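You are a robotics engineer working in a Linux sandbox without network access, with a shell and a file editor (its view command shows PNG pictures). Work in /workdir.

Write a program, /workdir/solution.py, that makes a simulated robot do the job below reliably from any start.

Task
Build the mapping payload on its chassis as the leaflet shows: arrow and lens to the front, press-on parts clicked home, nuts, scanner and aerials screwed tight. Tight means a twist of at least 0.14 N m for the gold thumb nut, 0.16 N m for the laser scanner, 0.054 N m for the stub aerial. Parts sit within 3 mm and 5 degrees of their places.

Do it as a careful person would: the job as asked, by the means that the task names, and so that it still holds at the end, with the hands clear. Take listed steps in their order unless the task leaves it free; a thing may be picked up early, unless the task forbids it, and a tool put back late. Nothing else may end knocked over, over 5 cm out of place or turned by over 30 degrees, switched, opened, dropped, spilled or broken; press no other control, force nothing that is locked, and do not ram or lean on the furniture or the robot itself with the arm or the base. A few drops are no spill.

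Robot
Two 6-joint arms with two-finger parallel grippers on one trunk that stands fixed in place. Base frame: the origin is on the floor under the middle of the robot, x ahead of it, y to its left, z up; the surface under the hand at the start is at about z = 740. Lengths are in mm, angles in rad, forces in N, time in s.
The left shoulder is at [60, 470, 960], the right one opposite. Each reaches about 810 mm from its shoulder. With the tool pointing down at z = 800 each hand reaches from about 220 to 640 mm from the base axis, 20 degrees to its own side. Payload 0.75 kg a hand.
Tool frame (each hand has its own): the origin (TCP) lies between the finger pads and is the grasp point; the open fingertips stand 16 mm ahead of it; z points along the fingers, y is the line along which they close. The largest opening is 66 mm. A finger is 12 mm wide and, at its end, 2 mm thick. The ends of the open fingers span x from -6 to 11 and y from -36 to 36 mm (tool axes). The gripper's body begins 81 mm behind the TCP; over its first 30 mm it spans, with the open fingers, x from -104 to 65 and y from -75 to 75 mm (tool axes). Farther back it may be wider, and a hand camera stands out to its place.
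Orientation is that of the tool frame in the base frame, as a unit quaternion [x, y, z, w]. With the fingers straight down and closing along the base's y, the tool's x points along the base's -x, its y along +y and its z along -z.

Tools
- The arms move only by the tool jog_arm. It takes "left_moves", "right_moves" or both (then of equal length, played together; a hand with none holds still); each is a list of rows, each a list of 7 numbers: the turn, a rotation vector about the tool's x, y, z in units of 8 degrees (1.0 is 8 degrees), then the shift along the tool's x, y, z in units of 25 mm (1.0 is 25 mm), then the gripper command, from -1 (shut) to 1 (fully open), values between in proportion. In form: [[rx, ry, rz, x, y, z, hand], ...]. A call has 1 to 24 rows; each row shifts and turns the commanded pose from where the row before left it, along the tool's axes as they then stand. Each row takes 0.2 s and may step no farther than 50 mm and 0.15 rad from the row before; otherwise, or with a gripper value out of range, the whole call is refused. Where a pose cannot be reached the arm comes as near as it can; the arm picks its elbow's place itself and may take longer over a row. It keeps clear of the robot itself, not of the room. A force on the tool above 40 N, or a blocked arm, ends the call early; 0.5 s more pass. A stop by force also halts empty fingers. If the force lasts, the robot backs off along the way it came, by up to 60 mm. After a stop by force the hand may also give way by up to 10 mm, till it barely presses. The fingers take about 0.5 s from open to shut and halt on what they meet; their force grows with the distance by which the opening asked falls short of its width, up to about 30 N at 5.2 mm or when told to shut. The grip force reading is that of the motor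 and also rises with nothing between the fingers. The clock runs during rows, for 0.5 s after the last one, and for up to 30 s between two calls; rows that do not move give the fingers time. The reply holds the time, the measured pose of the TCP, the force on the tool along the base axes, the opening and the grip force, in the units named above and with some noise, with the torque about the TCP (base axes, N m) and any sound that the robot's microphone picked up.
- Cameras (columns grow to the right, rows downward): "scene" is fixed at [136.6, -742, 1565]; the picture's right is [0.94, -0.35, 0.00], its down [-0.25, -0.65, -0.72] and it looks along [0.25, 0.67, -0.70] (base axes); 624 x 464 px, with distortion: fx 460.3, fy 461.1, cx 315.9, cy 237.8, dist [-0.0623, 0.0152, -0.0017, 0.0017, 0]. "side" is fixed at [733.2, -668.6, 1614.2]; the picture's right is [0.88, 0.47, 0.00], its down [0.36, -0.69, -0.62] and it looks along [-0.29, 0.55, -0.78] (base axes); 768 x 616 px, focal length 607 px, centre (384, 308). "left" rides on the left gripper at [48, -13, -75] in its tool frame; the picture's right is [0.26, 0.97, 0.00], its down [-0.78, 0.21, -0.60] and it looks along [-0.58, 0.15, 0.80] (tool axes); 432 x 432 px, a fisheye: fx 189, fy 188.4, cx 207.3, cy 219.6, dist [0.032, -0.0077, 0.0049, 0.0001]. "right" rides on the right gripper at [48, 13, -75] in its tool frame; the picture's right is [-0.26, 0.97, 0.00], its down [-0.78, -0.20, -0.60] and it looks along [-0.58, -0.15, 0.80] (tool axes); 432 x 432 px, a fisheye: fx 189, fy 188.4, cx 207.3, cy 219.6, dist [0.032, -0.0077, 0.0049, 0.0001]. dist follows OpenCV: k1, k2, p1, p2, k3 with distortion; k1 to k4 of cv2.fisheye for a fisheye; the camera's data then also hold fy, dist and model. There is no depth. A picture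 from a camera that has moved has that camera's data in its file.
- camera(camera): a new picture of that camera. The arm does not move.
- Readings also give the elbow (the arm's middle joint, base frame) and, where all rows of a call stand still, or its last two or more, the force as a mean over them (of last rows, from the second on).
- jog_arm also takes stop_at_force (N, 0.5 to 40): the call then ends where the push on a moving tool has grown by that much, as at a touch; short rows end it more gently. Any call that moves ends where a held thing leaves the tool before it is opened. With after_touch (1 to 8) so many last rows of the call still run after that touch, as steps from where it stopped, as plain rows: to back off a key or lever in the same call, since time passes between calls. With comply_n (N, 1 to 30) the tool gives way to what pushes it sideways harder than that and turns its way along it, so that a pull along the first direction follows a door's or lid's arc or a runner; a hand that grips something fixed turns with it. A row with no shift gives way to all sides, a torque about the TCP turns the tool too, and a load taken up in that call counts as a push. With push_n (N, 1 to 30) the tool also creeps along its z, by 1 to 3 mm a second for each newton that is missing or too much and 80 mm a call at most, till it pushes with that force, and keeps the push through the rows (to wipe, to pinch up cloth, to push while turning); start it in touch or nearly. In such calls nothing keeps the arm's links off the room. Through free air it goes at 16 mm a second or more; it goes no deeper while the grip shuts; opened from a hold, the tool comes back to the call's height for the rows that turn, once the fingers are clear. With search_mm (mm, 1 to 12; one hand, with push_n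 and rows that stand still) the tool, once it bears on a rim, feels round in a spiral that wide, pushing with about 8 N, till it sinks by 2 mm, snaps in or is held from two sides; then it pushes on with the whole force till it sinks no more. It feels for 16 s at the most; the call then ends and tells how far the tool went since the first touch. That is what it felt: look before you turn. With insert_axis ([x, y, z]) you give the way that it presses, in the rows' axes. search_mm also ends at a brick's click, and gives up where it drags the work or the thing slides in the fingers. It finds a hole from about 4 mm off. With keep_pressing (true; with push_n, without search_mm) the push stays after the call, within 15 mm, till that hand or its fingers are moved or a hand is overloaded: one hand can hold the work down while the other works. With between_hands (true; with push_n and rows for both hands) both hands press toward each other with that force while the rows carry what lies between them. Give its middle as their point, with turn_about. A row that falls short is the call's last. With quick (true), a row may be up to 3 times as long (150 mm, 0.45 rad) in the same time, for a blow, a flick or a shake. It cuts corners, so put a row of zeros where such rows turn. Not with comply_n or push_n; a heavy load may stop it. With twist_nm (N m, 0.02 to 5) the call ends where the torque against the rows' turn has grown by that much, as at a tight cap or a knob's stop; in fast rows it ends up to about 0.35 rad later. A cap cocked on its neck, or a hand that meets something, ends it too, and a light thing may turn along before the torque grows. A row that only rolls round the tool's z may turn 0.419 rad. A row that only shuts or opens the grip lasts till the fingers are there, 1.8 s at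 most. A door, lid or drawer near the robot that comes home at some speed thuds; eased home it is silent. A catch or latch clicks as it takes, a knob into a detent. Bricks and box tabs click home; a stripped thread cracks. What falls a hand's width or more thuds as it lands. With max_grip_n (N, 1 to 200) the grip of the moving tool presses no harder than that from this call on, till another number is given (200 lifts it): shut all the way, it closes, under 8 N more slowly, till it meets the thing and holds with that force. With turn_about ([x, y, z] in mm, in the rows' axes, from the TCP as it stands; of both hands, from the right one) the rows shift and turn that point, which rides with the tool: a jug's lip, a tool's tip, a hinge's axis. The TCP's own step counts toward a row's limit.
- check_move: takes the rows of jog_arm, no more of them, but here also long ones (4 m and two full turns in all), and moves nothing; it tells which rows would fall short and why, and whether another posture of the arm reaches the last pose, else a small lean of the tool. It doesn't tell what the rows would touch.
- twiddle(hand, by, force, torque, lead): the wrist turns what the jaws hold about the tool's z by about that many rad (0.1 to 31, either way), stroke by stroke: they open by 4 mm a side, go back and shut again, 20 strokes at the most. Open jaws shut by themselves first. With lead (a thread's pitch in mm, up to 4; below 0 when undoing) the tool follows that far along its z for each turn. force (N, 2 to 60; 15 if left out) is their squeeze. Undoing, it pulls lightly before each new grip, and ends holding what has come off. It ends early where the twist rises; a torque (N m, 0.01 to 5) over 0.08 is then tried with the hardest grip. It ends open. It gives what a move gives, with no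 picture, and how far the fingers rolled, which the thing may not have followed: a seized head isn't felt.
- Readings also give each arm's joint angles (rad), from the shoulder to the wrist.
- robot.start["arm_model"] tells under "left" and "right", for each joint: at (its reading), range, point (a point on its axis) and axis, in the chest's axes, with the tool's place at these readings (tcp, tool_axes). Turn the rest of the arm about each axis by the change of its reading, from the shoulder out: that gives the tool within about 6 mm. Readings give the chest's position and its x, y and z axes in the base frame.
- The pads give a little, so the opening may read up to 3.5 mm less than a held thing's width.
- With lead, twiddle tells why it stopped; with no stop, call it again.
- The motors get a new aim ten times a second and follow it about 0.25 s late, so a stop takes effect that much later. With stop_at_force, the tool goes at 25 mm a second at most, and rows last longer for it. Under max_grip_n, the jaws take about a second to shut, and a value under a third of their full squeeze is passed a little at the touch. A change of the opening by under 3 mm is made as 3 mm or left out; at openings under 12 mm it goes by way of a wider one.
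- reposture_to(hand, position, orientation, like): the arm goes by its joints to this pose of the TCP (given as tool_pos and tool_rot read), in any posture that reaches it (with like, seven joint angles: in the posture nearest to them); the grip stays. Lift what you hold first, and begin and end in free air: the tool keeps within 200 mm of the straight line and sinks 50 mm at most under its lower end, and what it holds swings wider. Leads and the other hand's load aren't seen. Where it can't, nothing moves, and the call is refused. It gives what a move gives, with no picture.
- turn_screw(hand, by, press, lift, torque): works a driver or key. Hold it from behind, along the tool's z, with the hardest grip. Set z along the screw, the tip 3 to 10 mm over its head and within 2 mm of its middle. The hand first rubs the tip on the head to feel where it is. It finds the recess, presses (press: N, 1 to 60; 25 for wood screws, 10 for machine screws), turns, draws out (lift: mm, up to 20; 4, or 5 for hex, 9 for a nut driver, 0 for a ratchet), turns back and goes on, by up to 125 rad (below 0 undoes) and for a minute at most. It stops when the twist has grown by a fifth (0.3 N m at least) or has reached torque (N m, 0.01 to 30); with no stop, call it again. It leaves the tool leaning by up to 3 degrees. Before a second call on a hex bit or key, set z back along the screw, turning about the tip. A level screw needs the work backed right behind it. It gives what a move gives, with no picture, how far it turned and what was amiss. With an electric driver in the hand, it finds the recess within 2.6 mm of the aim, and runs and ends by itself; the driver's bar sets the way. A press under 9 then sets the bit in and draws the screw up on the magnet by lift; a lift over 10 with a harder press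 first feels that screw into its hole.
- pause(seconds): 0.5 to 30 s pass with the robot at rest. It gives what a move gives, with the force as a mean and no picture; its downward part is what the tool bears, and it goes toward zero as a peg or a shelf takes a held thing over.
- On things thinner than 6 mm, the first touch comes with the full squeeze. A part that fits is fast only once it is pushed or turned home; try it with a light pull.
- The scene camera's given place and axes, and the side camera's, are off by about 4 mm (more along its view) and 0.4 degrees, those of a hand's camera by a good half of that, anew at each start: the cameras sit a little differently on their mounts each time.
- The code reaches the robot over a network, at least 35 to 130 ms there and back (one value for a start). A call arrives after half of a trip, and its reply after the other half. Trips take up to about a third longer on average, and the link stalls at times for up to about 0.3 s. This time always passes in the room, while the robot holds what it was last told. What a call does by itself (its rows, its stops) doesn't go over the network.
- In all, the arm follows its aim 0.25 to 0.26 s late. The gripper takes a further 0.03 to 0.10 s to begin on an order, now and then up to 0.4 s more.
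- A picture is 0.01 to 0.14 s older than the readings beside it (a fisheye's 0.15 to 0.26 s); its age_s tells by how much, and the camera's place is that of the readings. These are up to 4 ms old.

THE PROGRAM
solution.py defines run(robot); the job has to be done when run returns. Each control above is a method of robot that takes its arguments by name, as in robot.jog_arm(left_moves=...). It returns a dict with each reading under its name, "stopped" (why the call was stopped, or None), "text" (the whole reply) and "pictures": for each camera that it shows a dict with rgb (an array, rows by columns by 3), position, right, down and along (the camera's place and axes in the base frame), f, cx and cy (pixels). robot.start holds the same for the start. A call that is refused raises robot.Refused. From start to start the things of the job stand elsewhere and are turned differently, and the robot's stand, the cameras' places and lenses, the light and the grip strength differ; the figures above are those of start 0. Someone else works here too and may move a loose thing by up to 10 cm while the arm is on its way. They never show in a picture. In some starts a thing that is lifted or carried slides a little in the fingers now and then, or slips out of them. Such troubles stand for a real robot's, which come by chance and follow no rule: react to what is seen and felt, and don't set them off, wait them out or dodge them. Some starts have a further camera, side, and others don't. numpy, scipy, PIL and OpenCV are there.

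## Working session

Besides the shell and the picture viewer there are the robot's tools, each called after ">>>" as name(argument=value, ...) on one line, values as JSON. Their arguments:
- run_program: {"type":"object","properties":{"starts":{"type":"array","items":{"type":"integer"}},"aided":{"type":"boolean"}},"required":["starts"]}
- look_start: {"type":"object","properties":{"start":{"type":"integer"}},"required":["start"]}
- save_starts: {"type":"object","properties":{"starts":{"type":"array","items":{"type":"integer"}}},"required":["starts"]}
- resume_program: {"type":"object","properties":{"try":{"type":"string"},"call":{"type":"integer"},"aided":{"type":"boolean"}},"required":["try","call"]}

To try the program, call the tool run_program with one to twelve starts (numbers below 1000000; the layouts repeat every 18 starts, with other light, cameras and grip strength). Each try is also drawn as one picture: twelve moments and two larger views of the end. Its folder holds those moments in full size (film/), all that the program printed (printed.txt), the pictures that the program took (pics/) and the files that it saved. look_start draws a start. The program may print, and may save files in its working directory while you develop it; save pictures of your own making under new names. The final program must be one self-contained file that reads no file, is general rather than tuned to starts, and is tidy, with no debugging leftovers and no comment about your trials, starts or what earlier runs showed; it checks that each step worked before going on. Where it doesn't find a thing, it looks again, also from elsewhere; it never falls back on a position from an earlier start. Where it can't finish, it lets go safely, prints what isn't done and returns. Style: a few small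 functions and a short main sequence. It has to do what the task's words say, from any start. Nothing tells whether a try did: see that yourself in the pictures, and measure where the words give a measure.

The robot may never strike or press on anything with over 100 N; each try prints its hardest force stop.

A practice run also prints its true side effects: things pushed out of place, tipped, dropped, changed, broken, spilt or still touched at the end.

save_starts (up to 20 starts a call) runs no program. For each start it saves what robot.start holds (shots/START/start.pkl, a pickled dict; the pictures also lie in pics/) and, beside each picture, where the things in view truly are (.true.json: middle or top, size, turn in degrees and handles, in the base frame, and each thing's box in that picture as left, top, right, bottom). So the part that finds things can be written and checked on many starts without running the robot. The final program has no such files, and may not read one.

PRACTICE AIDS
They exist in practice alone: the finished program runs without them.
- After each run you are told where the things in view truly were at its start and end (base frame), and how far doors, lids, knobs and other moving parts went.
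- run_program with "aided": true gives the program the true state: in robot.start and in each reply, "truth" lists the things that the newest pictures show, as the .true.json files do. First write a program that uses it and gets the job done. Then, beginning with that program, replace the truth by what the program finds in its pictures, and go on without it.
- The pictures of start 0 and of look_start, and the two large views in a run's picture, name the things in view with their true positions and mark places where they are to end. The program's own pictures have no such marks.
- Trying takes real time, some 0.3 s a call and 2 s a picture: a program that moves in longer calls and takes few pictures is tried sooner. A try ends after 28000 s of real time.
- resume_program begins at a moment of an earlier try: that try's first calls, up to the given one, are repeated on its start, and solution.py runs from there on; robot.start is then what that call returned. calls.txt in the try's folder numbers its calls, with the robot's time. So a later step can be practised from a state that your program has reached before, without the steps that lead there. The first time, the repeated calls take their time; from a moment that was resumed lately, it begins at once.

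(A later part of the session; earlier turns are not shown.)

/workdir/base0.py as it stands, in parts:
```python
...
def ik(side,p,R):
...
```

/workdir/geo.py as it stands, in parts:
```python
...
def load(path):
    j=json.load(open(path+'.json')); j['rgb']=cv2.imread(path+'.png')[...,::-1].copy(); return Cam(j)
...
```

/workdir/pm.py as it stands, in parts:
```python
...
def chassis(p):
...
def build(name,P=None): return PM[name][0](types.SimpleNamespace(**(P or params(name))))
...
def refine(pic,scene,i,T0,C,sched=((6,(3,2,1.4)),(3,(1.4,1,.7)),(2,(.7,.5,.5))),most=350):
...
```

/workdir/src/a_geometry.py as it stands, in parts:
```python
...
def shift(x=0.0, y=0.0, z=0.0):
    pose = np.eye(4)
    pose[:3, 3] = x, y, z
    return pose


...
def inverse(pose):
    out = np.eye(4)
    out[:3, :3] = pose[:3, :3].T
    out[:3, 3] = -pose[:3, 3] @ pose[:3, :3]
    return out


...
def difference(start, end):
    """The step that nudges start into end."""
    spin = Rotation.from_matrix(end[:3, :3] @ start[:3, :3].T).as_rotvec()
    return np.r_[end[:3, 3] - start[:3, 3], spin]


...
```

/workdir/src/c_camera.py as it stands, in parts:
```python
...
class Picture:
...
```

```bash
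cd /workdir; cat pm.py dev.py fitall.py; cat base0.py
```

```text
"""parametric models for measuring"""
from dev import *
GREY=(112,115,110,.35); STEEL=(150,152,150,.6); BLACK=(42,45,42,.4); WHITE=(215,222,210,.2); GOLD=(150,130,55,.45); RED=(165,50,46,.3)
DARKRED=(105,24,22,.5); BLUE=(52,88,165,.25); NAVY=(55,68,80,.3); ORANGE=(205,120,75,.25); PCB=(48,72,55,.4); WOOD=(125,108,68,.25); YELLOW=(190,165,80,.3); BEIGE=(200,200,165,.25); HOLE=(25,25,22,.5)
PM={}
def model(**P):
    def deco(f):
        PM[f.__name__]=(f,P); return f
    return deco
def pocket(cx,cy,x,y,z0,h,t,lx,ly,paint,flare=0,fh=0):
    out=[]
    for s in (-1,1):
        out.append(box(tuple(sorted((cx+s*x/2,cx+s*(x/2+t)))),(cy-ly/2,cy+ly/2),(z0,z0+h),paint))
        out.append(box((cx-lx/2,cx+lx/2),tuple(sorted((cy+s*y/2,cy+s*(y/2+t)))),(z0,z0+h),paint))
    return out
@model(zt=22,th=3,x0=-69,x1=68,y1=122,bx0=-81,bx1=75,by=134,bz=4,pz=5,pd=4,gx=58,gy=62,gh=4,gd=11.5,gs=6,gz=11,sx=-55,sw=13,sl=35,st=2.5,sh=12,slx=13,sly=35,
       px=-57,py=113,pdia=6.5,h1=30,h2=55,tz=6,td=3.5,s0=44,s1=-53,sy=80,sd=5)
def chassis(p):
    z=p.zt
    return Shape(box((p.x0,p.x1),2*p.y1,(z-p.th,z),GREY),box((p.bx0,p.bx1),2*p.by,(0,p.bz),STEEL),
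      [rod(p.pd,(z,z+p.pz),STEEL,x,y,10) for x in (-19,19) for y in (-96,96)],
      [rod(p.gd,(z,z+p.gh),GOLD,p.gx,y,12) for y in (-p.gy,p.gy)],[rod(p.gs,(z+p.gh,z+p.gz),GOLD,p.gx,y,12) for y in (-p.gy,p.gy)],
      pocket(p.sx,0,p.sw,p.sl,z,p.sh,p.st,p.slx,p.sly,RED),
      [rod(p.pdia,(z,z+h),BLACK,p.px,y,12) for y,h in ((p.py,p.h1),(-p.py,p.h2))],
      [rod(p.td,(z+h,z+h+p.tz),STEEL,p.px,y,10) for y,h in ((p.py,p.h1),(-p.py,p.h2))],
      [mark(ring(p.sd/2,10,x,y),z,STEEL) for x in (p.s0,p.s1) for y in (-p.sy,p.sy)])
@model(t=3,sy=56,sd=5,sh=63,by=36.5,bt=2,bl=29,bh=5,cx=24,ct=2,cl=18,ch=5,yx=15,yw=5,yl=46,hd=7.5,oy=76,ox=0,ow=23,ol=21,ot=2,oh=5,olx=16,oly=14,wy=-76,wx=0,ww=25,wl=23,wlx=18,wly=16)
def deck(p):
    t=p.t
    return Shape(box(58,212,(0,t),STEEL),[rod(p.sd,(t,p.sh),STEEL,0,y,12) for y in (-p.sy,p.sy)],
      pocket(0,0,2*p.cx-p.ct,2*p.by-p.bt,t,p.bh,p.bt,p.bl,p.cl,BLACK),mark(oblong((p.yx-p.yw/2,p.yx+p.yw/2),p.yl),t,YELLOW),
      [mark(ring(p.hd/2,12,x,y),t,ANYTHING) for x in (-19,19) for y in (-96,96)],
      pocket(p.ox,p.oy,p.ow,p.ol,t,p.oh,p.ot,p.olx,p.oly,ORANGE),pocket(p.wx,p.wy,p.ww,p.wl,t,p.oh,p.ot,p.wlx,p.wly,WHITE))
@model(t=7,cw=22,ch=2,ky=26,kx=28,kw=9,kh=2,pd=3.5,pz=17,ex=18.5,ey=30,ew=4.5,el=6,eh=1)
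def board(p):
    t=p.t
    return Shape(box(45,70,(0,t),PCB),box(p.cw,p.cw,(t,t+p.ch),WHITE),[box(p.kx,(y-p.kw/2,y+p.kw/2),(t,t+p.kh),BLACK) for y in (-p.ky,p.ky)],
      [rod(p.pd,(t+p.kh,p.pz),STEEL,0,y,10) for y in (-p.ky,p.ky)],
      [mark(oblong((x-p.ew/2,x+p.ew/2),(y*p.ey-p.el/2,y*p.ey+p.el/2)),t+p.eh,BEIGE) for x in (-p.ex,p.ex) for y in (-1,-1/3,1/3,1)])
@model(t=2.5,fx=39,fy=40,fh=13,hy=26,hd=5,tw=41,tt=1.5,tl=7,to=14.5,th=18,X=46)
def sink(p):
    return Shape(box(p.X,62,(0,p.t),DARKRED),box(p.fx,p.fy,(p.t,p.fh),DARKRED),[mark(ring(p.hd/2,10,0,y),p.t,ANYTHING) for y in (-p.hy,p.hy)],
       [box((p.tw/2,p.tw/2+p.tt),(o-p.tl/2,o+p.tl/2),(p.t,p.th),DARKRED).at(turn('z',a)) for o in (-p.to,p.to) for a in (0,90,180,270)])
@model(h=11.5,hd=13,hz=12,c=1)
def fan(p):
    o=[(sx*a,sy*b) for sx in(-1,1) for sy in (-1,1) for a,b in ((20,20-p.c),(20-p.c,20))]
    return Shape(Solid([(*q,z) for q in o for z in (0,p.h)],BLACK),mark(ring(p.hd/2,16),p.hz,WHITE))
@model(a0=-8.5,a1=-1,a2=7,aw=5.5,sw=2.2,X=22,Z=20)
def sensor(p):
    return Shape(box(p.X,20,(0,p.Z),ORANGE),mark([(p.a0,0),(p.a1,p.aw),(p.a1,-p.aw)],p.Z,WHITE),mark(oblong((p.a1,p.a2),2*p.sw),p.Z,WHITE))
@model(X=24,lz=19,ld=16,l1=12,l2=16,fd=18,Y=22)
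def camera(p):
    T=shift(-p.X/2,0,p.lz)@turn('y',-90)
    return Shape(box(p.X,p.Y,(0,30),WHITE),rod(p.ld,(0,p.l1),BLACK).at(T),rod(p.fd,(p.l1,p.l2),BLACK).at(T))
@model(z0=42,z1=46,ly=54,ld=13,sd=9,sz=54,hd=6,X=48)
def bridge(p):
    return Shape(box(p.X,132,(p.z0,p.z1),NAVY),[rod(p.ld,(0,p.z0),NAVY,0,y) for y in (-p.ly,p.ly)],rod(p.sd,(p.z1,p.sz),STEEL),[mark(ring(p.hd/2,10,0,y),p.z1,HOLE) for y in (-p.ly,p.ly)])
@model(z0=3,cd=11,hd=5,Z=13)
def nut(p):
    return Shape(rod(20,(p.z0,p.Z),GOLD,count=24),rod(p.cd,(0,p.z0),GOLD),mark(ring(p.hd/2,10),p.Z,HOLE))
@model(z0=16,z1=40,z2=50,md=51,td=56,cd=52,Z=52)
def scanner(p):
    return Shape(rod(56,(0,p.z0),STEEL,count=36),rod(p.md,(p.z0,p.z1),HOLE,count=36),lathe([(p.td/2,p.z1),(p.td/2,p.z2),(p.cd/2,p.Z)],(80,84,81,.35),count=36))
@model(l0=24,l1=40,lw=28,X=12,Z=44)
def drive(p):
    return Shape(box(p.X,34,(0,p.Z),RED),mark(oblong((p.l0,p.l1),p.lw),p.X/2,WHITE).at(turn('y',-90)))
@model(fd=14,f0=2.5,f1=14,f2=16,nd=6.5,Z=22,bz=8,hd=4.5,fe=14)
def damper(p):
    return Shape(rod(p.fd,(0,p.f0),BLUE),ball(16,p.bz,BLUE),rod(p.fe,(p.f1,p.f2),BLUE),rod(p.nd,(p.f2,p.Z),BLUE,count=12),mark(ring(p.hd/2,10),0,HOLE).at(turn('x',180)))
@model(gd=13,gz=8,d1=13,z1=36,z2=40,d2=10,d3=9,z3=75,d4=5,Z=78)
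def aerial(p):
    return Shape(rod(p.gd,(0,p.gz),GOLD,count=12),lathe([(p.d1/2,p.gz),(p.d1/2,p.z1),(p.d2/2,p.z2)],BLACK,count=12),lathe([(p.d2/2,p.z2),(p.d3/2,p.z3),(p.d4/2,p.Z)],BLACK,count=12))
@model(d=16,z=13,nd=9,nz=6)
def marker(p):
    return Shape(ball(p.d,p.z,(190,195,185,.25)),rod(p.nd,(0,p.nz),BLACK))
import types
def params(name):
    P=dict(PM[name][1])
    if os.path.exists(f'/workdir/dims/{name}.json'): P.update({k:v for k,v in json.load(open(f'/workdir/dims/{name}.json')).items() if k in P})
    return P
def build(name,P=None): return PM[name][0](types.SimpleNamespace(**(P or params(name))))
FING=Shape([Solid([(x,s*y,z) for x,y,z in [(-8,31,18),(13,31,18),(-8,38,18),(13,38,18),(-24,31,-50),(28,31,-50),(-24,80,-55),(28,80,-55),(-24,31,-82),(28,31,-82)]],BLACK) for s in (-1,1)])
def handpose(r,side):
    T=shift(*r[side+'_tool_pos']); T[:3,:3]=Rotation.from_quat(r[side+'_tool_rot']).as_matrix(); return T
MOUNTS={s:np.load(f'/workdir/dims_mount_{s}.npy') for s in ('left','right')}
def coarse(pic,scene,i,steps,blur=1.5,most=120):
    e=Edges(pic,scene,i,most); T=scene[i][1]
    if len(e.points)<8: return None,0
    P,px,n,g=e.placed(T); G=cv2.GaussianBlur(pic.rgb,(0,0),blur); gy,gx=np.gradient(G,axis=(0,1))
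    Q=P[:,None]+steps[None,:,:3]+np.cross(steps[None,:,3:],(P-T[:3,3])[:,None]); uv=pic.project(Q)
    st=(pic.colours(uv,gx)*n[:,None,:1]+pic.colours(uv,gy)*n[:,None,1:])*2.5*np.hypot(blur,1)
    sc=e.likeness(st).mean(0); return sc,len(P)
def refine(pic,scene,i,T0,C,sched=((6,(3,2,1.4)),(3,(1.4,1,.7)),(2,(.7,.5,.5))),most=350):
    shape,T=scene[i]; W=np.linalg.inv(C); q=0
    for reach,widths in sched:
        scene[i]=(shape,T); e=Edges(pic,scene,i,most)
        if len(e.points)<8: return T,0,None
        P,px,n,g=e.placed(T); pl,w=e.search(px,n,reach); J=np.c_[g,np.cross(P-T[:3,3],g)]; d=np.zeros(6); d0=difference(T,T0)
        for wd in widths:
          for _ in range(2):
            s,t=matched(pl,w,J@d,wd); k=t/max(wd,.5)**2/3; d=np.linalg.solve((J.T*k)@J+W,(J.T*k)@s+W@d0)
        T=nudged(T,d); q=t.mean()
    scene[i]=(shape,T); return T,q,(e,J,s-J@d,t,g)
rng=np.random.default_rng(0)
def find(pic,others,shape,T0,C,n=1500,starts=3):
    L=np.linalg.cholesky(C); steps=rng.normal(size=(n,6))@L.T; sc,_=coarse(pic,others+[(shape,T0)],len(others),steps,2.)
    if sc is None: return T0,0,None
    out=[refine(pic,others+[(shape,nudged(T0,steps[k]))],len(others),T0,C,most=200) for k in np.argsort(-sc)[:starts]]
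    return max(out,key=lambda o:o[1])
def fitdims(name,obs,C,iters=5,fixed=(),sig=2.):
    """obs: dicts with pic, others, T0, T"""
    P=params(name); keys=[k for k in P if k not in fixed]; P0=dict(PM[name][1])
    for it in range(iters):
        sh=build(name,P); dV=np.stack([(build(name,{**P,k:P[k]+.01}).points-sh.points)/.01 for k in keys],-1)
        H=np.eye(len(keys))/sig**2; b=np.array([P0[k]-P[k] for k in keys])/sig**2; W=np.linalg.inv(C); wd=max(.6,1.6-.3*it)
        for o in obs:
            o['T'],o['q'],x=refine(o['pic'],o['others']+[(sh,o['T'])],len(o['others']),o['T0'],C,sched=((4,(max(wd,1.2),wd)),),most=600)
            if x is None or o['q']<.15: continue
            e,J,r,t,g=x; ea=sh.edges[e.edge]; d=dV[ea[:,0]]*(1-e.along[:,None,None])+dV[ea[:,1]]*e.along[:,None,None]
            K=np.einsum('ij,ijk->ik',g@o['T'][:3,:3],d); k=t/wd**2/3; A=np.linalg.inv((J.T*k)@J+W); B=(K.T*k)@J
            H+=(K.T*k)@K-B@A@B.T; b+=(K.T*k)@r-B@A@((J.T*k)@r+W@difference(o['T'],o['T0'])); o['e']=e; o['t']=t
        d=np.linalg.solve(H,b)*1.5
        for k,v in zip(keys,d): P[k]=float(P[k]+np.clip(v,-1.5,1.5))
    sd=np.sqrt(np.diag(np.linalg.inv(H))); os.makedirs('/workdir/dims',exist_ok=True); json.dump(P,open(f'/workdir/dims/{name}.json','w'))
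    print(name,'n',len(obs),'q %.2f'%np.median([o['q'] for o in obs]),' '.join(f'{k}={P[k]:.1f}'+('?' if s>.25 else '') for k,s in zip(keys,sd)))
def view(o,name,half,n=300):
    sh=build(name); e=Edges(o['pic'],o['others']+[(sh,o['T'])],len(o['others']),400); P,px,nn,g=e.placed(o['T'])
    if not len(P): return overlay(o['pic'],[],carry(o['T'],sh.centre),half,n)
    s,t=matched(*e.search(px,nn,2),np.zeros(len(P)),.7)
    return overlay(o['pic'],[(P[t>.4],(0,255,255)),(P[t<=.4],(255,0,255))],carry(o['T'],sh.centre),half,n,label=f"{o.get('id','')} {o['q']:.2f}")
"""Loads the source parts into one namespace for offline work."""
import os,glob,pickle,json,sys,time
os.environ['OMP_NUM_THREADS']=os.environ['OPENBLAS_NUM_THREADS']='1'
for _f in sorted(glob.glob('/workdir/src/[a-y]_*.py')): exec(compile(open(_f).read(),_f,'exec'))
np.set_printoptions(precision=2,suppress=True,linewidth=200)
from plot import grid,panel
def overlay(pic,items,T,half,n=400,raw=False,label=''):
    """items: list of (points in base, colour)"""
    eye=pic.pose[:3,3]; z=np.array(T,float)-eye; d=norm(z); z/=d; x=np.cross(z,UP)
    if norm(x)<.2: x=-pic.pose[:3,0]-z*(z@-pic.pose[:3,0])
    x=unit(x); y=np.cross(z,x); f=n/2/half*d
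    g=(np.stack(np.meshgrid(np.arange(n),np.arange(n)),-1)-n/2+.5)/f
    uv=pic.project(eye+100*(z+g[...,:1]*x+g[...,1:]*y)).astype(np.float32)
    im=cv2.remap(pic.rgb,uv,None,cv2.INTER_CUBIC); im=(255*np.clip(im/255,0,1)**.75).astype(np.uint8)[...,::-1].copy()
    for P,col in items:
        if not len(P): continue
        q=(np.asarray(P)-eye)@np.c_[x,y,z]; q=q[q[:,2]>1]; u=q[:,:2]/q[:,2:]*f+n/2-.5
        for a in u[np.abs(u).max(1)<5000]: cv2.circle(im,(int(round(a[0]*16)),int(round(a[1]*16))),12,col,-1,cv2.LINE_AA,4)
    cv2.putText(im,str(label),(3,14),0,.45,(0,255,255)); return im
def raw(pic,items=(),k=2,label=''):
    im=cv2.resize((255*np.clip(pic.rgb/255,0,1)**.75).astype(np.uint8)[...,::-1].copy(),None,fx=k,fy=k,interpolation=cv2.INTER_CUBIC)
    for P,col in items:
        if len(P):
            for a in (pic.project(np.asarray(P))+.5)*k-.5: cv2.circle(im,(int(round(a[0]*16)),int(round(a[1]*16))),12,col,-1,cv2.LINE_AA,4)
    cv2.putText(im,str(label),(3,14),0,.45,(0,255,255)); return im
from pm import *
NAMES={'sensor deck':'deck','red heat sink':'sink','orange motion sensor':'sensor','blue bridge':'bridge','blue damper':'damper','computer board':'board','small fan':'fan','white camera':'camera','gold thumb nut':'nut','laser scanner':'scanner','red data drive':'drive','stub aerial':'aerial'}
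def collect(name):
    obs=[]; sh=build(name); idx=-1
    for s in (17,10):
        log,th=pickle.load(open(f'runs/007_start{s}/log.pkl','rb'))
        for l in log:
            idx+=1
            if NAMES.get(l['name'],'chassis')!=name: continue
            pic=Picture(l['pic']); others=[(FING,pic.pose@inverse(MOUNTS[l['side']]))]
            if name=='chassis': Ts=[shift(560,-50 if s==17 else 0,740)]; C=np.diag([7,7,5,.015,.015,.025])**2
            else:
                t=[t for t in th if np.allclose(t['centre'],l['c'])][0]; C=np.diag([7,7,4,.025,.025,.04])**2
                Rs=[turn('z',t['yaw']+90)]
                if t['tilt']==90: Rs=[turn('z',t['yaw']+a)@b for a in (0,90,180,270) for b in {'damper':[turn('y',90)],'drive':[turn('y',90)],'camera':[turn('x',90),turn('x',-90)]}[name]]
                if name=='deck' and t['tilt']>0: Rs=[Rs[0]@turn('x',a) for a in (-t['tilt'],t['tilt'])]
                Ts=[shift(*t['centre'])@R@shift(*-sh.centre) for R in Rs]
            res=[find(pic,others,sh,T,C,starts=2) for T in Ts]; k=int(np.argmax([r[1] for r in res]))
            obs.append(dict(id=idx,pic=pic,others=others,T0=Ts[k],T=res[k][0],q=res[k][1],l=l,k=k,start=s))
    return obs,C
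if __name__=='__main__':
    ims=[]
    for name in sys.argv[1:]:
        t0=time.time(); obs,C=collect(name); t1=time.time()-t0
        med=np.median([o['q'] for o in obs]); good=[o for o in obs if o['q']>.75*med]
        fitdims(name,good,C); print('  k',[o['k'] for o in obs] if any(o['k'] for o in obs) else '','%.0fs'%t1,len(good),'of',len(obs))
        pickle.dump([{k:v for k,v in o.items() if k in('id','T','T0','q','start')} for o in good],open(f'dims/{name}.pkl','wb'))
        ims+=[view(good[j],name,build(name).radius*1.15,300) for j in np.linspace(0,len(good)-1,6).astype(int)]
    grid(ims,6)
import numpy as np, cv2, json, pickle
from scipy.spatial.transform import Rotation as Rot
np.set_printoptions(precision=2,suppress=True,linewidth=200)
DOWN=np.array([[-1.,0,0],[0,1,0],[0,0,-1]])
def rz(a): return Rot.from_euler('z',a,degrees=True).as_matrix()
def ry(a): return Rot.from_euler('y',a,degrees=True).as_matrix()
def rx(a): return Rot.from_euler('x',a,degrees=True).as_matrix()
class Arm:
    def __init__(s,robot,side):
        s.robot=robot; s.side=side; s.read(robot.start); s.cp=s.p.copy(); s.cR=s.R.copy(); s.g=s.gap/33-1
    def read(s,r):
        s.r=r; s.p=np.array(r[s.side+'_tool_pos']); s.R=Rot.from_quat(r[s.side+'_tool_rot']).as_matrix()
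        s.gap=r[s.side+'_finger_gap']; s.F=np.array(r[s.side+'_force']); s.q=np.array(r[s.side+'_joint angles']); s.T=np.array(r[s.side+'_ft_torque'])
    def rows(s,p,R,g,step=40,turn=0.13):
        rv=Rot.from_matrix(s.cR.T@R).as_rotvec(); d=np.array(p)-s.cp
        n=max(1,int(np.ceil(max(np.linalg.norm(d)/step,np.linalg.norm(rv)/turn))))
        out=[]; Rc=s.cR
        for i in range(n):
            out.append([*(rv/n/np.radians(8)),*(Rc.T@d/n/25),g]); Rc=Rc@Rot.from_rotvec(rv/n).as_matrix()
        return [[float(x) for x in r] for r in out]
    def move(s,p=None,R=None,g=None,step=40,turn=0.13,still=0,**kw):
        p=s.cp if p is None else np.array(p,float); R=s.cR if R is None else R; g=s.g if g is None else g
        rows=s.rows(p,R,g,step,turn)+[[0,0,0,0,0,0,g]]*still
        for i in range(0,len(rows),24):
            r=s.robot.jog_arm(**{s.side+'_moves':rows[i:i+24]},**kw); s.read(r)
            if r['stopped']: print('STOP',r['stopped']); break
        s.cp=p.copy(); s.cR=R.copy(); s.g=g
        return r
    def err(s):
        return s.p-s.cp, np.degrees(Rot.from_matrix(s.R@s.cR.T).as_rotvec())
    def cam_pose(s,c,Rt):
        sg=1 if s.side=='right' else -1
        return np.array(c)-Rt@np.array([48,13*sg,-75.])
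SH={'left':np.array([60,470,960.]),'right':np.array([60,-470,960.])}
def _z(a): c,s=np.cos(a),np.sin(a); return np.array([[c,-s,0],[s,c,0],[0,0,1.]])
def _y(a): c,s=np.cos(a),np.sin(a); return np.array([[c,0,s],[0,1,0],[-s,0,c]])
L1=np.hypot(59.5,300); OFF=np.arctan2(59.5,300)
def fk(side,q):
    s=1 if side=='right' else -1
    R=_z(s*q[0])@_y(q[1]); p=SH[side]+R@[59.5,0,300]; R=R@_y(q[3]); p=p+R@[0,0,300]
    R=R@_z(s*q[4])@_y(q[5])@_z(s*q[6]); return p+R@[0,0,199.8],R
def ik(side,p,R):
    s=1 if side=='right' else -1
    w=np.array(p)-R[:,2]*199.8-SH[side]; d=np.linalg.norm(w)
    if d>L1+300: return None
    q1=np.arctan2(w[1],w[0]); e=np.arccos((d*d-L1*L1-9e4)/(600*L1))
    a=np.arctan2(np.hypot(w[0],w[1]),w[2])-np.arctan2(300*np.sin(e),L1+300*np.cos(e))
    q2=a-OFF; q4=e+OFF
    M=(_z(q1)@_y(q2+q4)).T@R
    q6=np.arccos(np.clip(M[2,2],-1,1)); q5=np.arctan2(M[1,2],M[0,2]); q7=np.arctan2(M[2,1],-M[2,0])
    return np.array([s*q1,q2,0,q4,s*q5,q6,s*q7])
def wrist_d(side,p,R): return np.linalg.norm(np.array(p)-R[:,2]*199.8-SH[side])
def lean_pose(side,p,lean,roll=0,az=None):
    v=np.array(p)-SH[side]
    if az is None: az=np.degrees(np.arctan2(v[1],v[0]))
    return rz(az)@ry(-lean)@DOWN@rz(roll)
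LO=np.array([-3.05,-1.81,-1,.035,-3.05,-1.83,-3.05]); HI=np.array([3.05,1.22,1,3.1,3.05,2.19,3.05])
def okq(q): return q is not None and (q>LO+.05).all() and (q<HI-.05).all() and q[3]>.45
def jmove(a,q,g=None,still=2):
    g=a.g if g is None else g
    if not hasattr(a,'qc'): a.qc=a.q.copy(); a.cp,a.cR=fk(a.side,a.qc)
    n=1
    while True:
        ps=[fk(a.side,a.qc+(q-a.qc)*i/n) for i in range(n+1)]
        if all(np.linalg.norm(x[0]-y[0])<42 and Rot.from_matrix(x[1].T@y[1]).magnitude()<.135 for x,y in zip(ps,ps[1:])) and np.abs(q-a.qc).max()/n<.15: break
        n+=1
    rr=[]
    for p,R in ps[1:]: rr+=a.rows(p,R,g,1e9,1e9); a.cp,a.cR=p,R
    rr+=[[0,0,0,0,0,0,g]]*still
    for i in range(0,len(rr),24):
        r=a.robot.jog_arm(**{a.side+'_moves':rr[i:i+24]}); a.read(r)
        if r['stopped']: print('STOP',r['stopped'])
    a.qc=q.copy(); a.g=g
    return r
```

```bash
cd /workdir; cat solution.py; cat plot.py; ls runs; cat dims/*.json | head -c 6000; cat shots/0/*true.json | head -c 3000; ls shots/0
```

```text
import numpy as np, cv2, json, pickle
from scipy.spatial.transform import Rotation as Rot
np.set_printoptions(precision=2,suppress=True,linewidth=200)
DOWN=np.array([[-1.,0,0],[0,1,0],[0,0,-1]])
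def rz(a): return Rot.from_euler('z',a,degrees=True).as_matrix()
def ry(a): return Rot.from_euler('y',a,degrees=True).as_matrix()
def rx(a): return Rot.from_euler('x',a,degrees=True).as_matrix()
class Arm:
    def __init__(s,robot,side):
        s.robot=robot; s.side=side; s.read(robot.start); s.cp=s.p.copy(); s.cR=s.R.copy(); s.g=s.gap/33-1
    def read(s,r):
        s.r=r; s.p=np.array(r[s.side+'_tool_pos']); s.R=Rot.from_quat(r[s.side+'_tool_rot']).as_matrix()
        s.gap=r[s.side+'_finger_gap']; s.F=np.array(r[s.side+'_force']); s.q=np.array(r[s.side+'_joint angles']); s.T=np.array(r[s.side+'_ft_torque'])
    def rows(s,p,R,g,step=40,turn=0.13):
        rv=Rot.from_matrix(s.cR.T@R).as_rotvec(); d=np.array(p)-s.cp
        n=max(1,int(np.ceil(max(np.linalg.norm(d)/step,np.linalg.norm(rv)/turn))))
        out=[]; Rc=s.cR
        for i in range(n):
            out.append([*(rv/n/np.radians(8)),*(Rc.T@d/n/25),g]); Rc=Rc@Rot.from_rotvec(rv/n).as_matrix()
        return [[float(x) for x in r] for r in out]
    def move(s,p=None,R=None,g=None,step=40,turn=0.13,still=0,**kw):
        p=s.cp if p is None else np.array(p,float); R=s.cR if R is None else R; g=s.g if g is None else g
        rows=s.rows(p,R,g,step,turn)+[[0,0,0,0,0,0,g]]*still
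        for i in range(0,len(rows),24):
            r=s.robot.jog_arm(**{s.side+'_moves':rows[i:i+24]},**kw); s.read(r)
            if r['stopped']: print('STOP',r['stopped']); break
        s.cp=p.copy(); s.cR=R.copy(); s.g=g
        return r
    def err(s):
        return s.p-s.cp, np.degrees(Rot.from_matrix(s.R@s.cR.T).as_rotvec())
    def cam_pose(s,c,Rt):
        sg=1 if s.side=='right' else -1
        return np.array(c)-Rt@np.array([48,13*sg,-75.])
SH={'left':np.array([60,470,960.]),'right':np.array([60,-470,960.])}
def _z(a): c,s=np.cos(a),np.sin(a); return np.array([[c,-s,0],[s,c,0],[0,0,1.]])
def _y(a): c,s=np.cos(a),np.sin(a); return np.array([[c,0,s],[0,1,0],[-s,0,c]])
L1=np.hypot(59.5,300); OFF=np.arctan2(59.5,300)
def fk(side,q):
    s=1 if side=='right' else -1
    R=_z(s*q[0])@_y(q[1]); p=SH[side]+R@[59.5,0,300]; R=R@_y(q[3]); p=p+R@[0,0,300]
    R=R@_z(s*q[4])@_y(q[5])@_z(s*q[6]); return p+R@[0,0,199.8],R
def ik(side,p,R):
    s=1 if side=='right' else -1
    w=np.array(p)-R[:,2]*199.8-SH[side]; d=np.linalg.norm(w)
    if d>L1+300: return None
    q1=np.arctan2(w[1],w[0]); e=np.arccos((d*d-L1*L1-9e4)/(600*L1))
    a=np.arctan2(np.hypot(w[0],w[1]),w[2])-np.arctan2(300*np.sin(e),L1+300*np.cos(e))
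    q2=a-OFF; q4=e+OFF
    M=(_z(q1)@_y(q2+q4)).T@R
    q6=np.arccos(np.clip(M[2,2],-1,1)); q5=np.arctan2(M[1,2],M[0,2]); q7=np.arctan2(M[2,1],-M[2,0])
    return np.array([s*q1,q2,0,q4,s*q5,q6,s*q7])
def wrist_d(side,p,R): return np.linalg.norm(np.array(p)-R[:,2]*199.8-SH[side])
def lean_pose(side,p,lean,roll=0,az=None):
    v=np.array(p)-SH[side]
    if az is None: az=np.degrees(np.arctan2(v[1],v[0]))
    return rz(az)@ry(-lean)@DOWN@rz(roll)
LO=np.array([-3.05,-1.81,-1,.035,-3.05,-1.83,-3.05]); HI=np.array([3.05,1.22,1,3.1,3.05,2.19,3.05])
def okq(q): return q is not None and (q>LO+.05).all() and (q<HI-.05).all() and q[3]>.45
def jmove(a,q,g=None,still=2):
    g=a.g if g is None else g
    if not hasattr(a,'qc'): a.qc=a.q.copy(); a.cp,a.cR=fk(a.side,a.qc)
    n=1
    while True:
        ps=[fk(a.side,a.qc+(q-a.qc)*i/n) for i in range(n+1)]
        if all(np.linalg.norm(x[0]-y[0])<42 and Rot.from_matrix(x[1].T@y[1]).magnitude()<.135 for x,y in zip(ps,ps[1:])) and np.abs(q-a.qc).max()/n<.15: break
        n+=1
    rr=[]
    for p,R in ps[1:]: rr+=a.rows(p,R,g,1e9,1e9); a.cp,a.cR=p,R
    rr+=[[0,0,0,0,0,0,g]]*still
    for i in range(0,len(rr),24):
        r=a.robot.jog_arm(**{a.side+'_moves':rr[i:i+24]}); a.read(r)
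        if r['stopped']: print('STOP',r['stopped'])
    a.qc=q.copy(); a.g=g
    return r
def run(robot):
    A={s:Arm(robot,s) for s in ('left','right')}
    th=robot.start['truth']; th=th['things'] if isinstance(th,dict) else th
    ae=[t for t in th if 'aerial' in t['name']][0]['centre']; C=np.array([ae[0]-18,ae[1]+301,766.])
    items=[(t['name'],np.array(t['centre']),t['foot_top_z'][1]) for t in th]
    items+=[('chassis',C+[0,y,0],810) for y in (-90,-30,30,90)]+[('chassisL',C+[0,-1,0],810),('chassisR',C+[0,1,0],810)]
    log=[]
    for side,sg in (('left',1),('right',-1)):
        p=np.array([250,sg*400,1000.]); jmove(A[side],ik(side,p,lean_pose(side,p,10)))
    for side,sg in (('left',1),('right',-1)):
        a=A[side]
        for name,c,top in sorted(items,key=lambda t:t[1][1]):
            if (c[1]-C[1])*sg<0 and not(name.startswith('chassis') and abs(c[1]-C[1])<40): continue
            az0=np.degrees(np.arctan2(c[1]-sg*470,c[0]-60)); first=True
            for lean,daz,roll in [(0,0,-80),(0,0,0),(0,0,80),(40,45,0),(45,0,0),(40,-45,0)]:
                for dl in (0,10,20,30):
                    R=rz(az0+daz)@ry(-lean-dl)@DOWN@rz(roll); p=c-R@np.array([25,0,45.])
                    pts=np.array([[0,36,16],[0,-36,16],[-104,75,-81],[-104,-75,-81],[65,0,-81],[65,75,-81],[65,-75,-81]])@R.T+p
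                    p[2]+=max(0,max(top+22,800 if lean else 790)-pts[:,2].min()); q=ik(side,p,R)
                    if okq(q) and lean+dl<56 and pts[:,0].max()<C[0]+240: break
                else: continue
                qu=ik(side,p-R[:,2]*50+[0,0,50],R)
                if not okq(qu): qu=q+[0,-.2,0,.1,0,.1,0]
                if first or True: jmove(a,qu,still=0)
                jmove(a,q+[0,-.02,0,0,0,0,0],still=2); r=robot.camera(camera=side); first=False
                log.append(dict(name=name,c=c,side=side,pic=r['pictures'][side],r={k:v for k,v in r.items() if k not in('pictures','text','truth')}))
                jmove(a,qu,still=0)
        p=np.array([250,sg*400,1000.]); jmove(a,ik(side,p,lean_pose(side,p,10)))
    pickle.dump((log,th),open('log.pkl','wb')); print(len(log))
import numpy as np, cv2
COL=[(200,0,0),(0,140,0),(0,0,220),(0,150,200),(180,0,180),(150,150,0),(0,0,0),(120,120,120)]
def panel(series,w=400,h=260,title='',line=True):
    im=np.full((h,w,3),255,np.uint8)
    xs=np.concatenate([np.asarray(s[0],float) for s in series]); ys=np.concatenate([np.asarray(s[1],float) for s in series])
    x0,x1,y0,y1=np.nanmin(xs),np.nanmax(xs),np.nanmin(ys),np.nanmax(ys); x1+=1e-9; y1+=1e-9
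    f=lambda x,y:(int(45+(x-x0)/(x1-x0)*(w-55)),int(h-22-(y-y0)/(y1-y0)*(h-42)))
    def ticks(a,b):
        st=10**np.floor(np.log10((b-a)/2.5)); st*=[k for k in (1,2,5,10) if (b-a)/st/k<=7][0]; return np.arange(np.ceil(a/st),np.floor(b/st)+1)*st
    for t in ticks(x0,x1): cv2.line(im,f(t,y0),f(t,y1),(225,)*3); cv2.putText(im,'%g'%round(t,6),(f(t,y0)[0]-10,h-6),0,.38,(0,0,0))
    for t in ticks(y0,y1): cv2.line(im,f(x0,t),f(x1,t),(225,)*3); cv2.putText(im,'%g'%round(t,6),(2,f(x0,t)[1]+4),0,.38,(0,0,0))
    for i,s in enumerate(series):
        P=[f(a,b) for a,b in zip(s[0],s[1]) if np.isfinite(b)]
        for p in P: cv2.circle(im,p,2,COL[i%8],-1)
        if line:
            for p,q in zip(P,P[1:]): cv2.line(im,p,q,COL[i%8],1,cv2.LINE_AA)
    cv2.putText(im,title,(50,13),0,.45,(0,0,0)); return im
def grid(ims,n,path='v/m.png'):
    h=max(i.shape[0] for i in ims); w=max(i.shape[1] for i in ims)
    ims=[np.pad(i,((0,h-i.shape[0]),(0,w-i.shape[1]),(0,0))) for i in ims]; ims+=[ims[0]*0]*(-len(ims)%n)
    cv2.imwrite(path,np.vstack([np.hstack(ims[i:i+n]) for i in range(0,len(ims),n)]))
002_start1
003_start0
004_start5
005_start5
005_start6
005_start8
006_start10
006_start17
006_start6
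007_start10
007_start17
{"gd": 13.498411748810048, "gz": 9.200232334192224, "d1": 13.297918741542558, "z1": 38.59284879894165, "z2": 40.934222136536775, "d2": 10.329187233008016, "d3": 8.300778522519245, "z3": 75.41051253368879, "d4": 5.273611659506182, "Z": 76.89631133354132}{"t": 5.912217074698254, "cw": 23.61257518111824, "ch": 3.00251672818462, "ky": 25.858974197086226, "kx": 27.81746552504819, "kw": 9.778736924706669, "kh": 3.1664827999547196, "pd": 3.095839217964355, "pz": 15.46665711659453, "ex": 17.90242669419584, "ey": 29.828226819761166, "ew": 4.059180460296365, "el": 6.046306502005123, "eh": 1.4355886064825556}{"z0": 42.20851536807398, "z1": 45.49354290768704, "ly": 56.0984042685567, "ld": 14.317553880696368, "sd": 9.376267471828646, "sz": 52.755041094178765, "hd": 5.824957811482323, "X": 47.749604567213396}{"X": 24.065297379845646, "lz": 18.974238890649236, "ld": 17.438985082561153, "l1": 9.556419472217081, "l2": 16.325662883936943, "fd": 18.670151948418, "Y": 20.846370622643903}{"zt": 20.668398952293547, "th": 1.7489023342632795, "x0": -68.0705781150755, "x1": 69.22918396661703, "y1": 121.65408794203806, "bx0": -80.14583672975611, "bx1": 78.67506517408114, "by": 134.66502410361866, "bz": 2.5477821780481333, "pz": 4.9382448903241665, "pd": 4.39593298609769, "gx": 58.16541929332598, "gy": 62.148437904406734, "gh": 3.721888940027068, "gd": 11.7013515320513, "gs": 5.994574981439026, "gz": 11.045192418159468, "sx": -53.87959884788493, "sw": 12.829757175323442, "sl": 34.80323184272828, "st": 3.072942013435153, "sh": 11.713785427906625, "slx": 12.853631216113689, "sly": 34.84671509076093, "px": -55.87080637128498, "py": 112.15020320111361, "pdia": 7.466916059491459, "h1": 34.132430791536066, "h2": 58.14591922416085, "tz": 4.405427842759288, "td": 2.903239330100608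, "s0": 44.23229929708852, "s1": -52.39019901733863, "sy": 80.02444856122027, "sd": 2.602998127401307}{"fd": 13.354372757275524, "f0": 3.2102244022178223, "f1": 12.714866858174725, "f2": 15.9154433284869, "nd": 6.521146366060582, "Z": 21.145794990458455, "bz": 7.956910175130946, "hd": 5.072125913167062, "fe": 13.428824484690217}{"t": 0.3438858062095377, "sy": 56.233414770829704, "sd": 4.758608980556708, "sh": 58.69376621954849, "by": 37.06889801821288, "bt": 2.8499119990587425, "bl": 31.769145387128873, "bh": 4.65573696354077, "cx": 24.094228986385538, "ct": 1.952885506806315, "cl": 21.036809420419573, "ch": 5.0, "yx": 16.4795252192379, "yw": 4.943620374833672, "yl": 49.90832305300486, "hd": 7.86491971306446, "oy": 79.24812757204796, "ox": -0.07341116151750435, "ow": 22.826001475236794, "ol": 20.82904283753167, "ot": 2.4985317925856005, "oh": 4.496252894649923, "olx": 17.86827600927881, "oly": 16.497074075328392, "wy": -78.2196952736219, "wx": -0.09388435310619621, "ww": 24.993810240285697, "wl": 22.979157575431966, "wlx": 19.82699155391981, "wly": 17.858318161947647}{"l0": 21.273521923834565, "l1": 36.905713934916086, "lw": 27.69817650145807, "X": 11.11822643354702, "Z": 44.02667518527207}{"h": 10.507697242907389, "hd": 13.68802834613589, "hz": 10.854999554724445, "c": 0.8446912335855391}{"z0": 3.1111893399151977, "cd": 11.0, "hd": 5.27122656467523, "Z": 12.176599742513684}{"z0": 18.323078801671315, "z1": 41.3945954422042, "z2": 48.14285534082553, "md": 51.40511116071471, "td": 54.674189558187194, "cd": 49.742715063056394, "Z": 51.02597241526091}{"a0": -8.434586504154804, "a1": 0.19787871091844564, "a2": 7.374146881112292, "aw": 6.066562443288024, "sw": 2.173770990162769, "X": 21.73346161811043, "Z": 19.44247778907969}{"t": 2.411453118266557, "fx": 39.247005104002206, "fy":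 39.54189804710507, "fh": 13.288462466928816, "hy": 25.955276417299906, "hd": 4.47695986123918, "tw": 40.75935684950985, "tt": 2.418084219700009, "tl": 5.871409621084668, "to": 14.958448249603292, "th": 17.27626873666577, "X": 45.577076854791365}pics
start.pklcat: 'shots/0/*true.json': No such file or directory
```

View /workdir/v/leaflet.png

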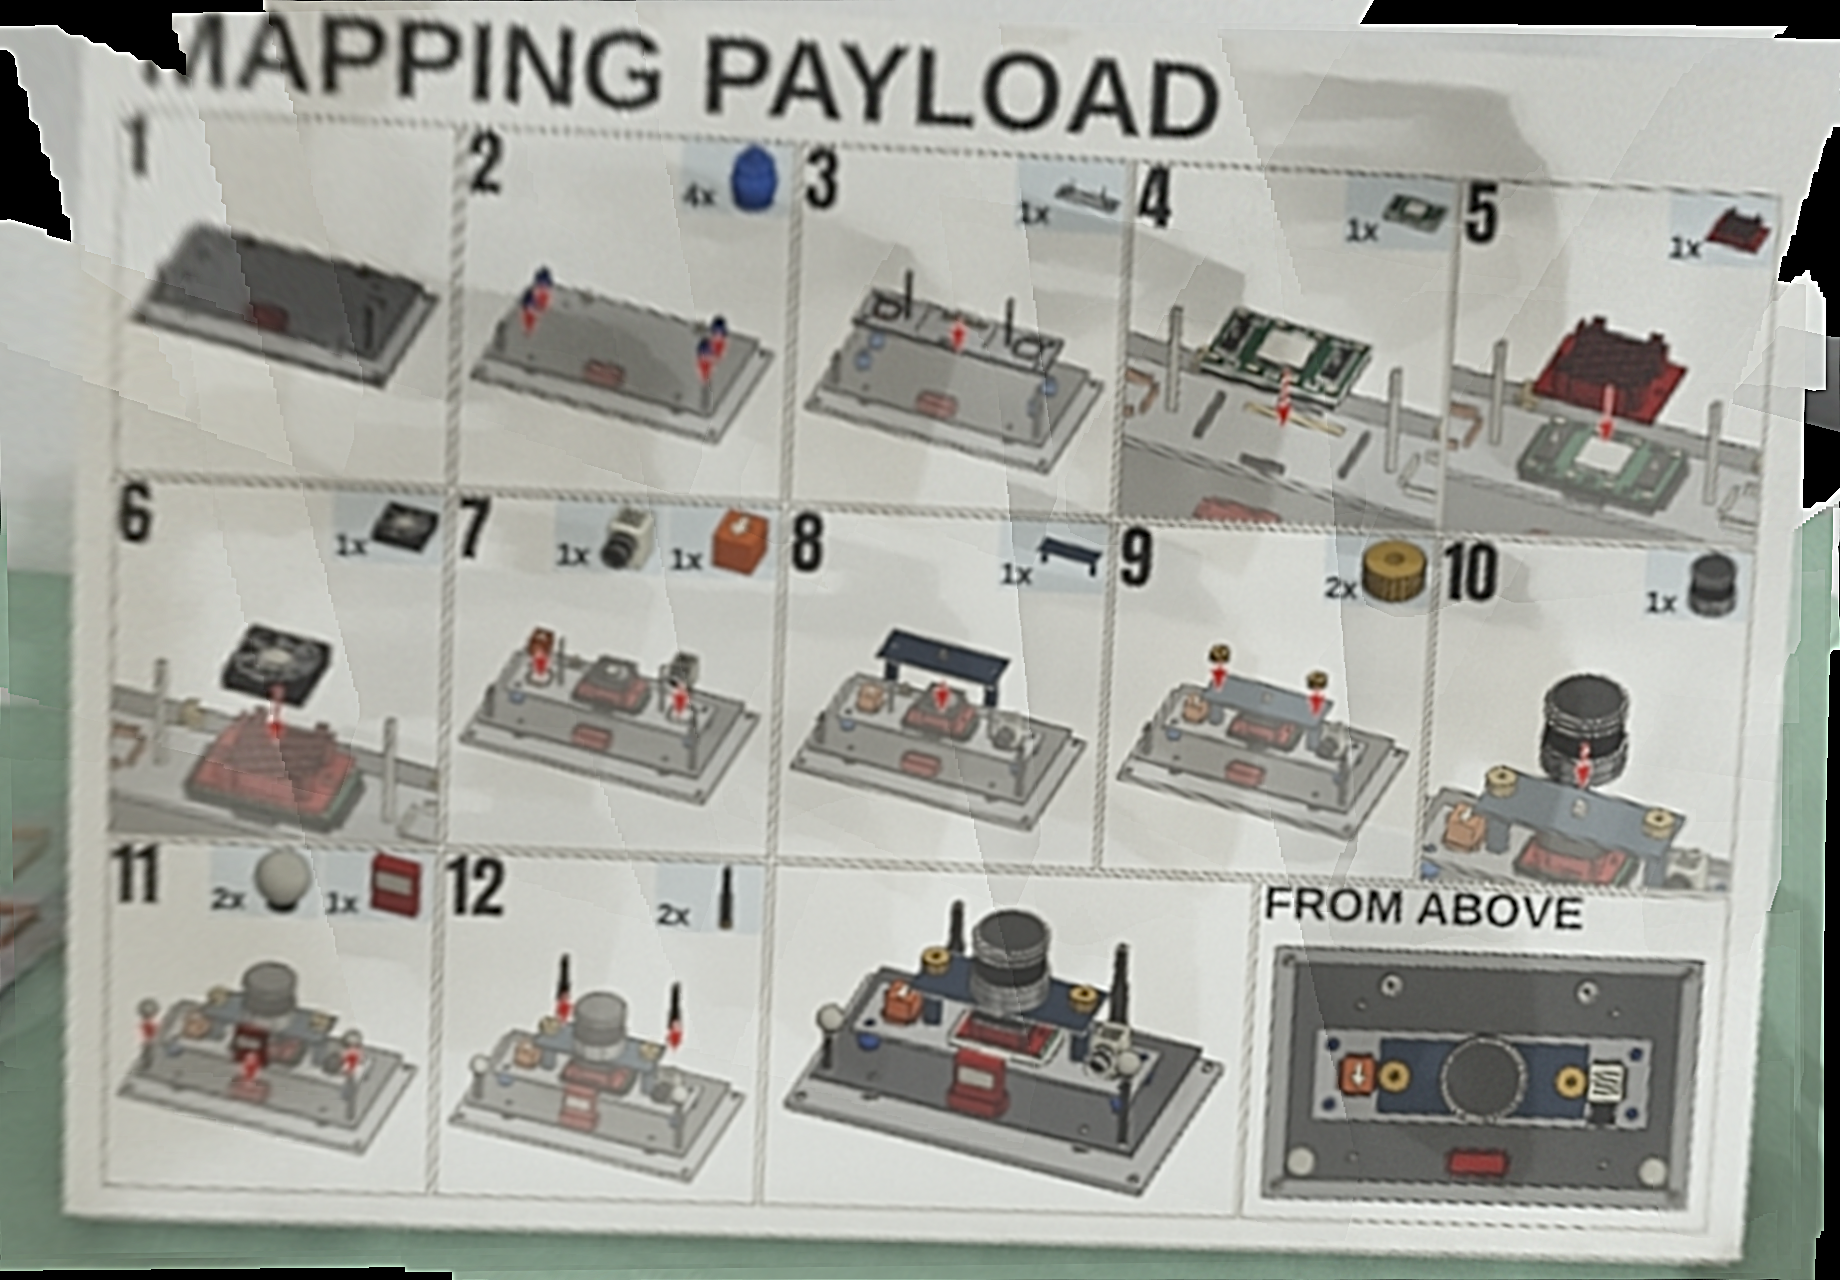

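View /workdir/start0/pics/000_side.png

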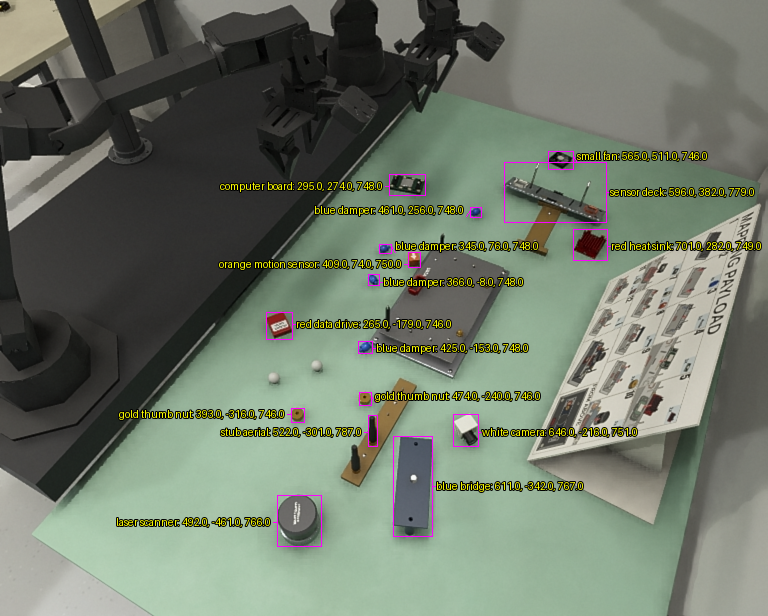

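```bash
cd /workdir; cat > k1.py <<'EOF'
from dev import *
import base0
sh=build('chassis'); fits={o['id']:o for o in pickle.load(open('dims/chassis.pkl','rb'))}
idx=-1; out=[]
for s in (17,10):
    log,th=pickle.load(open(f'runs/007_start{s}/log.pkl','rb'))
    for l in log:
        idx+=1
        if idx not in fits: continue
        pic=Picture(l['pic']); H=pic.pose@inverse(MOUNTS[l['side']]); others=[(FING,H)]
        C=np.diag([50,50,50,.2,.2,.2])**2; T=fits[idx]['T']
        T,q,x=refine(pic,others+[(sh,T)],1,T,C,sched=((4,(2,1.4)),(3,(1.4,1,.7)),(2,(.7,.5,.5))),most=600)
        e,J,r,t,g=x; W=(J.T*(t/.25/3))@J
        qq=base0.ik(l['side'],H[:3,3],H[:3,:3])
        out.append(dict(s=s,side=l['side'],T=T,W=W,q=qq,H=H,qual=q,id=idx))
pickle.dump(out,open('k1.pkl','wb'))
for o in out[::4]:
    print(o['s'],o['side'],o['q'],difference(shift(560,-50 if o['s']==17 else 0,740),o['T'])*[1,1,1,57,57,57],'%.2f'%o['qual'],np.sqrt(np.diag(np.linalg.inv(o['W'])))*[1,1,1,57,57,57])
EOF
python3 k1.py; python3 - <<'EOF'
import pickle
s=pickle.load(open('/workdir/shots/0/start.pkl','rb'))
print(s.keys()); print(s['arm_model'])
EOF
```

```text
dict_keys(['stopped', 'text', 'clock', 'left_tool_pos', 'left_tool_rot', 'left_force', 'left_ft_torque', 'left_finger_gap', 'left_finger_force', 'left_joint angles', 'left_elbow', 'right_tool_pos', 'right_tool_rot', 'right_force', 'right_ft_torque', 'right_finger_gap', 'right_finger_force', 'right_joint angles', 'right_elbow', 'chest position', 'chest axes', 'pictures', 'arm_model'])
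{'left': {'at': [0.70983, 0.14155, 0.0, 1.5331, -0.0007, 1.47934, 0.70791], 'range': [[-3.05433, 3.05433], [-1.81514, 1.22173], [0.0, 0.0], [0.03491, 3.10669], [-3.05433, 3.05433], [-1.8326, 2.19911], [-3.05433, 3.05433]], 'point': [[60.0, 470.0, -48.0], [60.0, 470.0, 0.0], [60.0, 470.0, 0.0], [136.8, 404.0, 288.6], [287.7, 274.3, 267.8], [363.1, 209.5, 257.5], [362.2, 210.4, 152.7]], 'axis': [[0.0, 0.0, -1.0], [0.6517, 0.7585, 0.0], [0.0, 0.0, 0.0], [0.6517, 0.7585, 0.0], [-0.7544, 0.6482, 0.1038], [0.6518, 0.7584, 0.0006], [0.0091, -0.0086, 0.9999]], 'slides': [False, False, False, False, False, False, False], 'tcp': [361.4, 211.2, 57.7], 'tool_axes': [[-1.0, 0.0011, 0.0083], [0.0012, 1.0, 0.0086], [-0.0083, 0.0086, -0.9999]]}, 'right': {'at': [1.06465, 0.355, 0.0, 1.1322, -0.0007, 1.66696, 1.0636], 'range': [[-3.05433, 3.05433], [-1.81514, 1.22173], [0.0, 0.0], [0.03491, 3.10669], [-3.05433, 3.05433], [-1.8326, 2.19911], [-3.05433, 3.05433]], 'point': [[60.0, -470.0, -48.1], [60.0, -470.0, 0.0], [60.0, -470.0, 0.0], [137.6, -330.0, 260.6], [234.2, -155.7, 277.3], [282.5, -68.5, 285.6], [282.0, -69.7, 180.9]], 'axis': [[0.0, 0.0, 1.0], [-0.8746, 0.4848, 0.0], [0.0, 0.0, 0.0], [-0.8746, 0.4848, 0.0], [0.4831, 0.8716, 0.0835], [-0.8746, 0.4848, -0.0006], [-0.0056, -0.0113, -0.9999]], 'slides': [False, False, False, False, False, False, False], 'tcp': [281.5, -70.8, 85.9], 'tool_axes': [[-1.0, -0.0002, 0.0048], [-0.0003, 0.9999, -0.0113], [-0.0048, -0.0113, -0.9999]]}}Traceback (most recent call last):
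  File "/workdir/k1.py", line 3, in <module>
    sh=build('chassis'); fits={o['id']:o for o in pickle.load(open('dims/chassis.pkl','rb'))}
       ^^^^^
NameError: name 'build' is not defined
```

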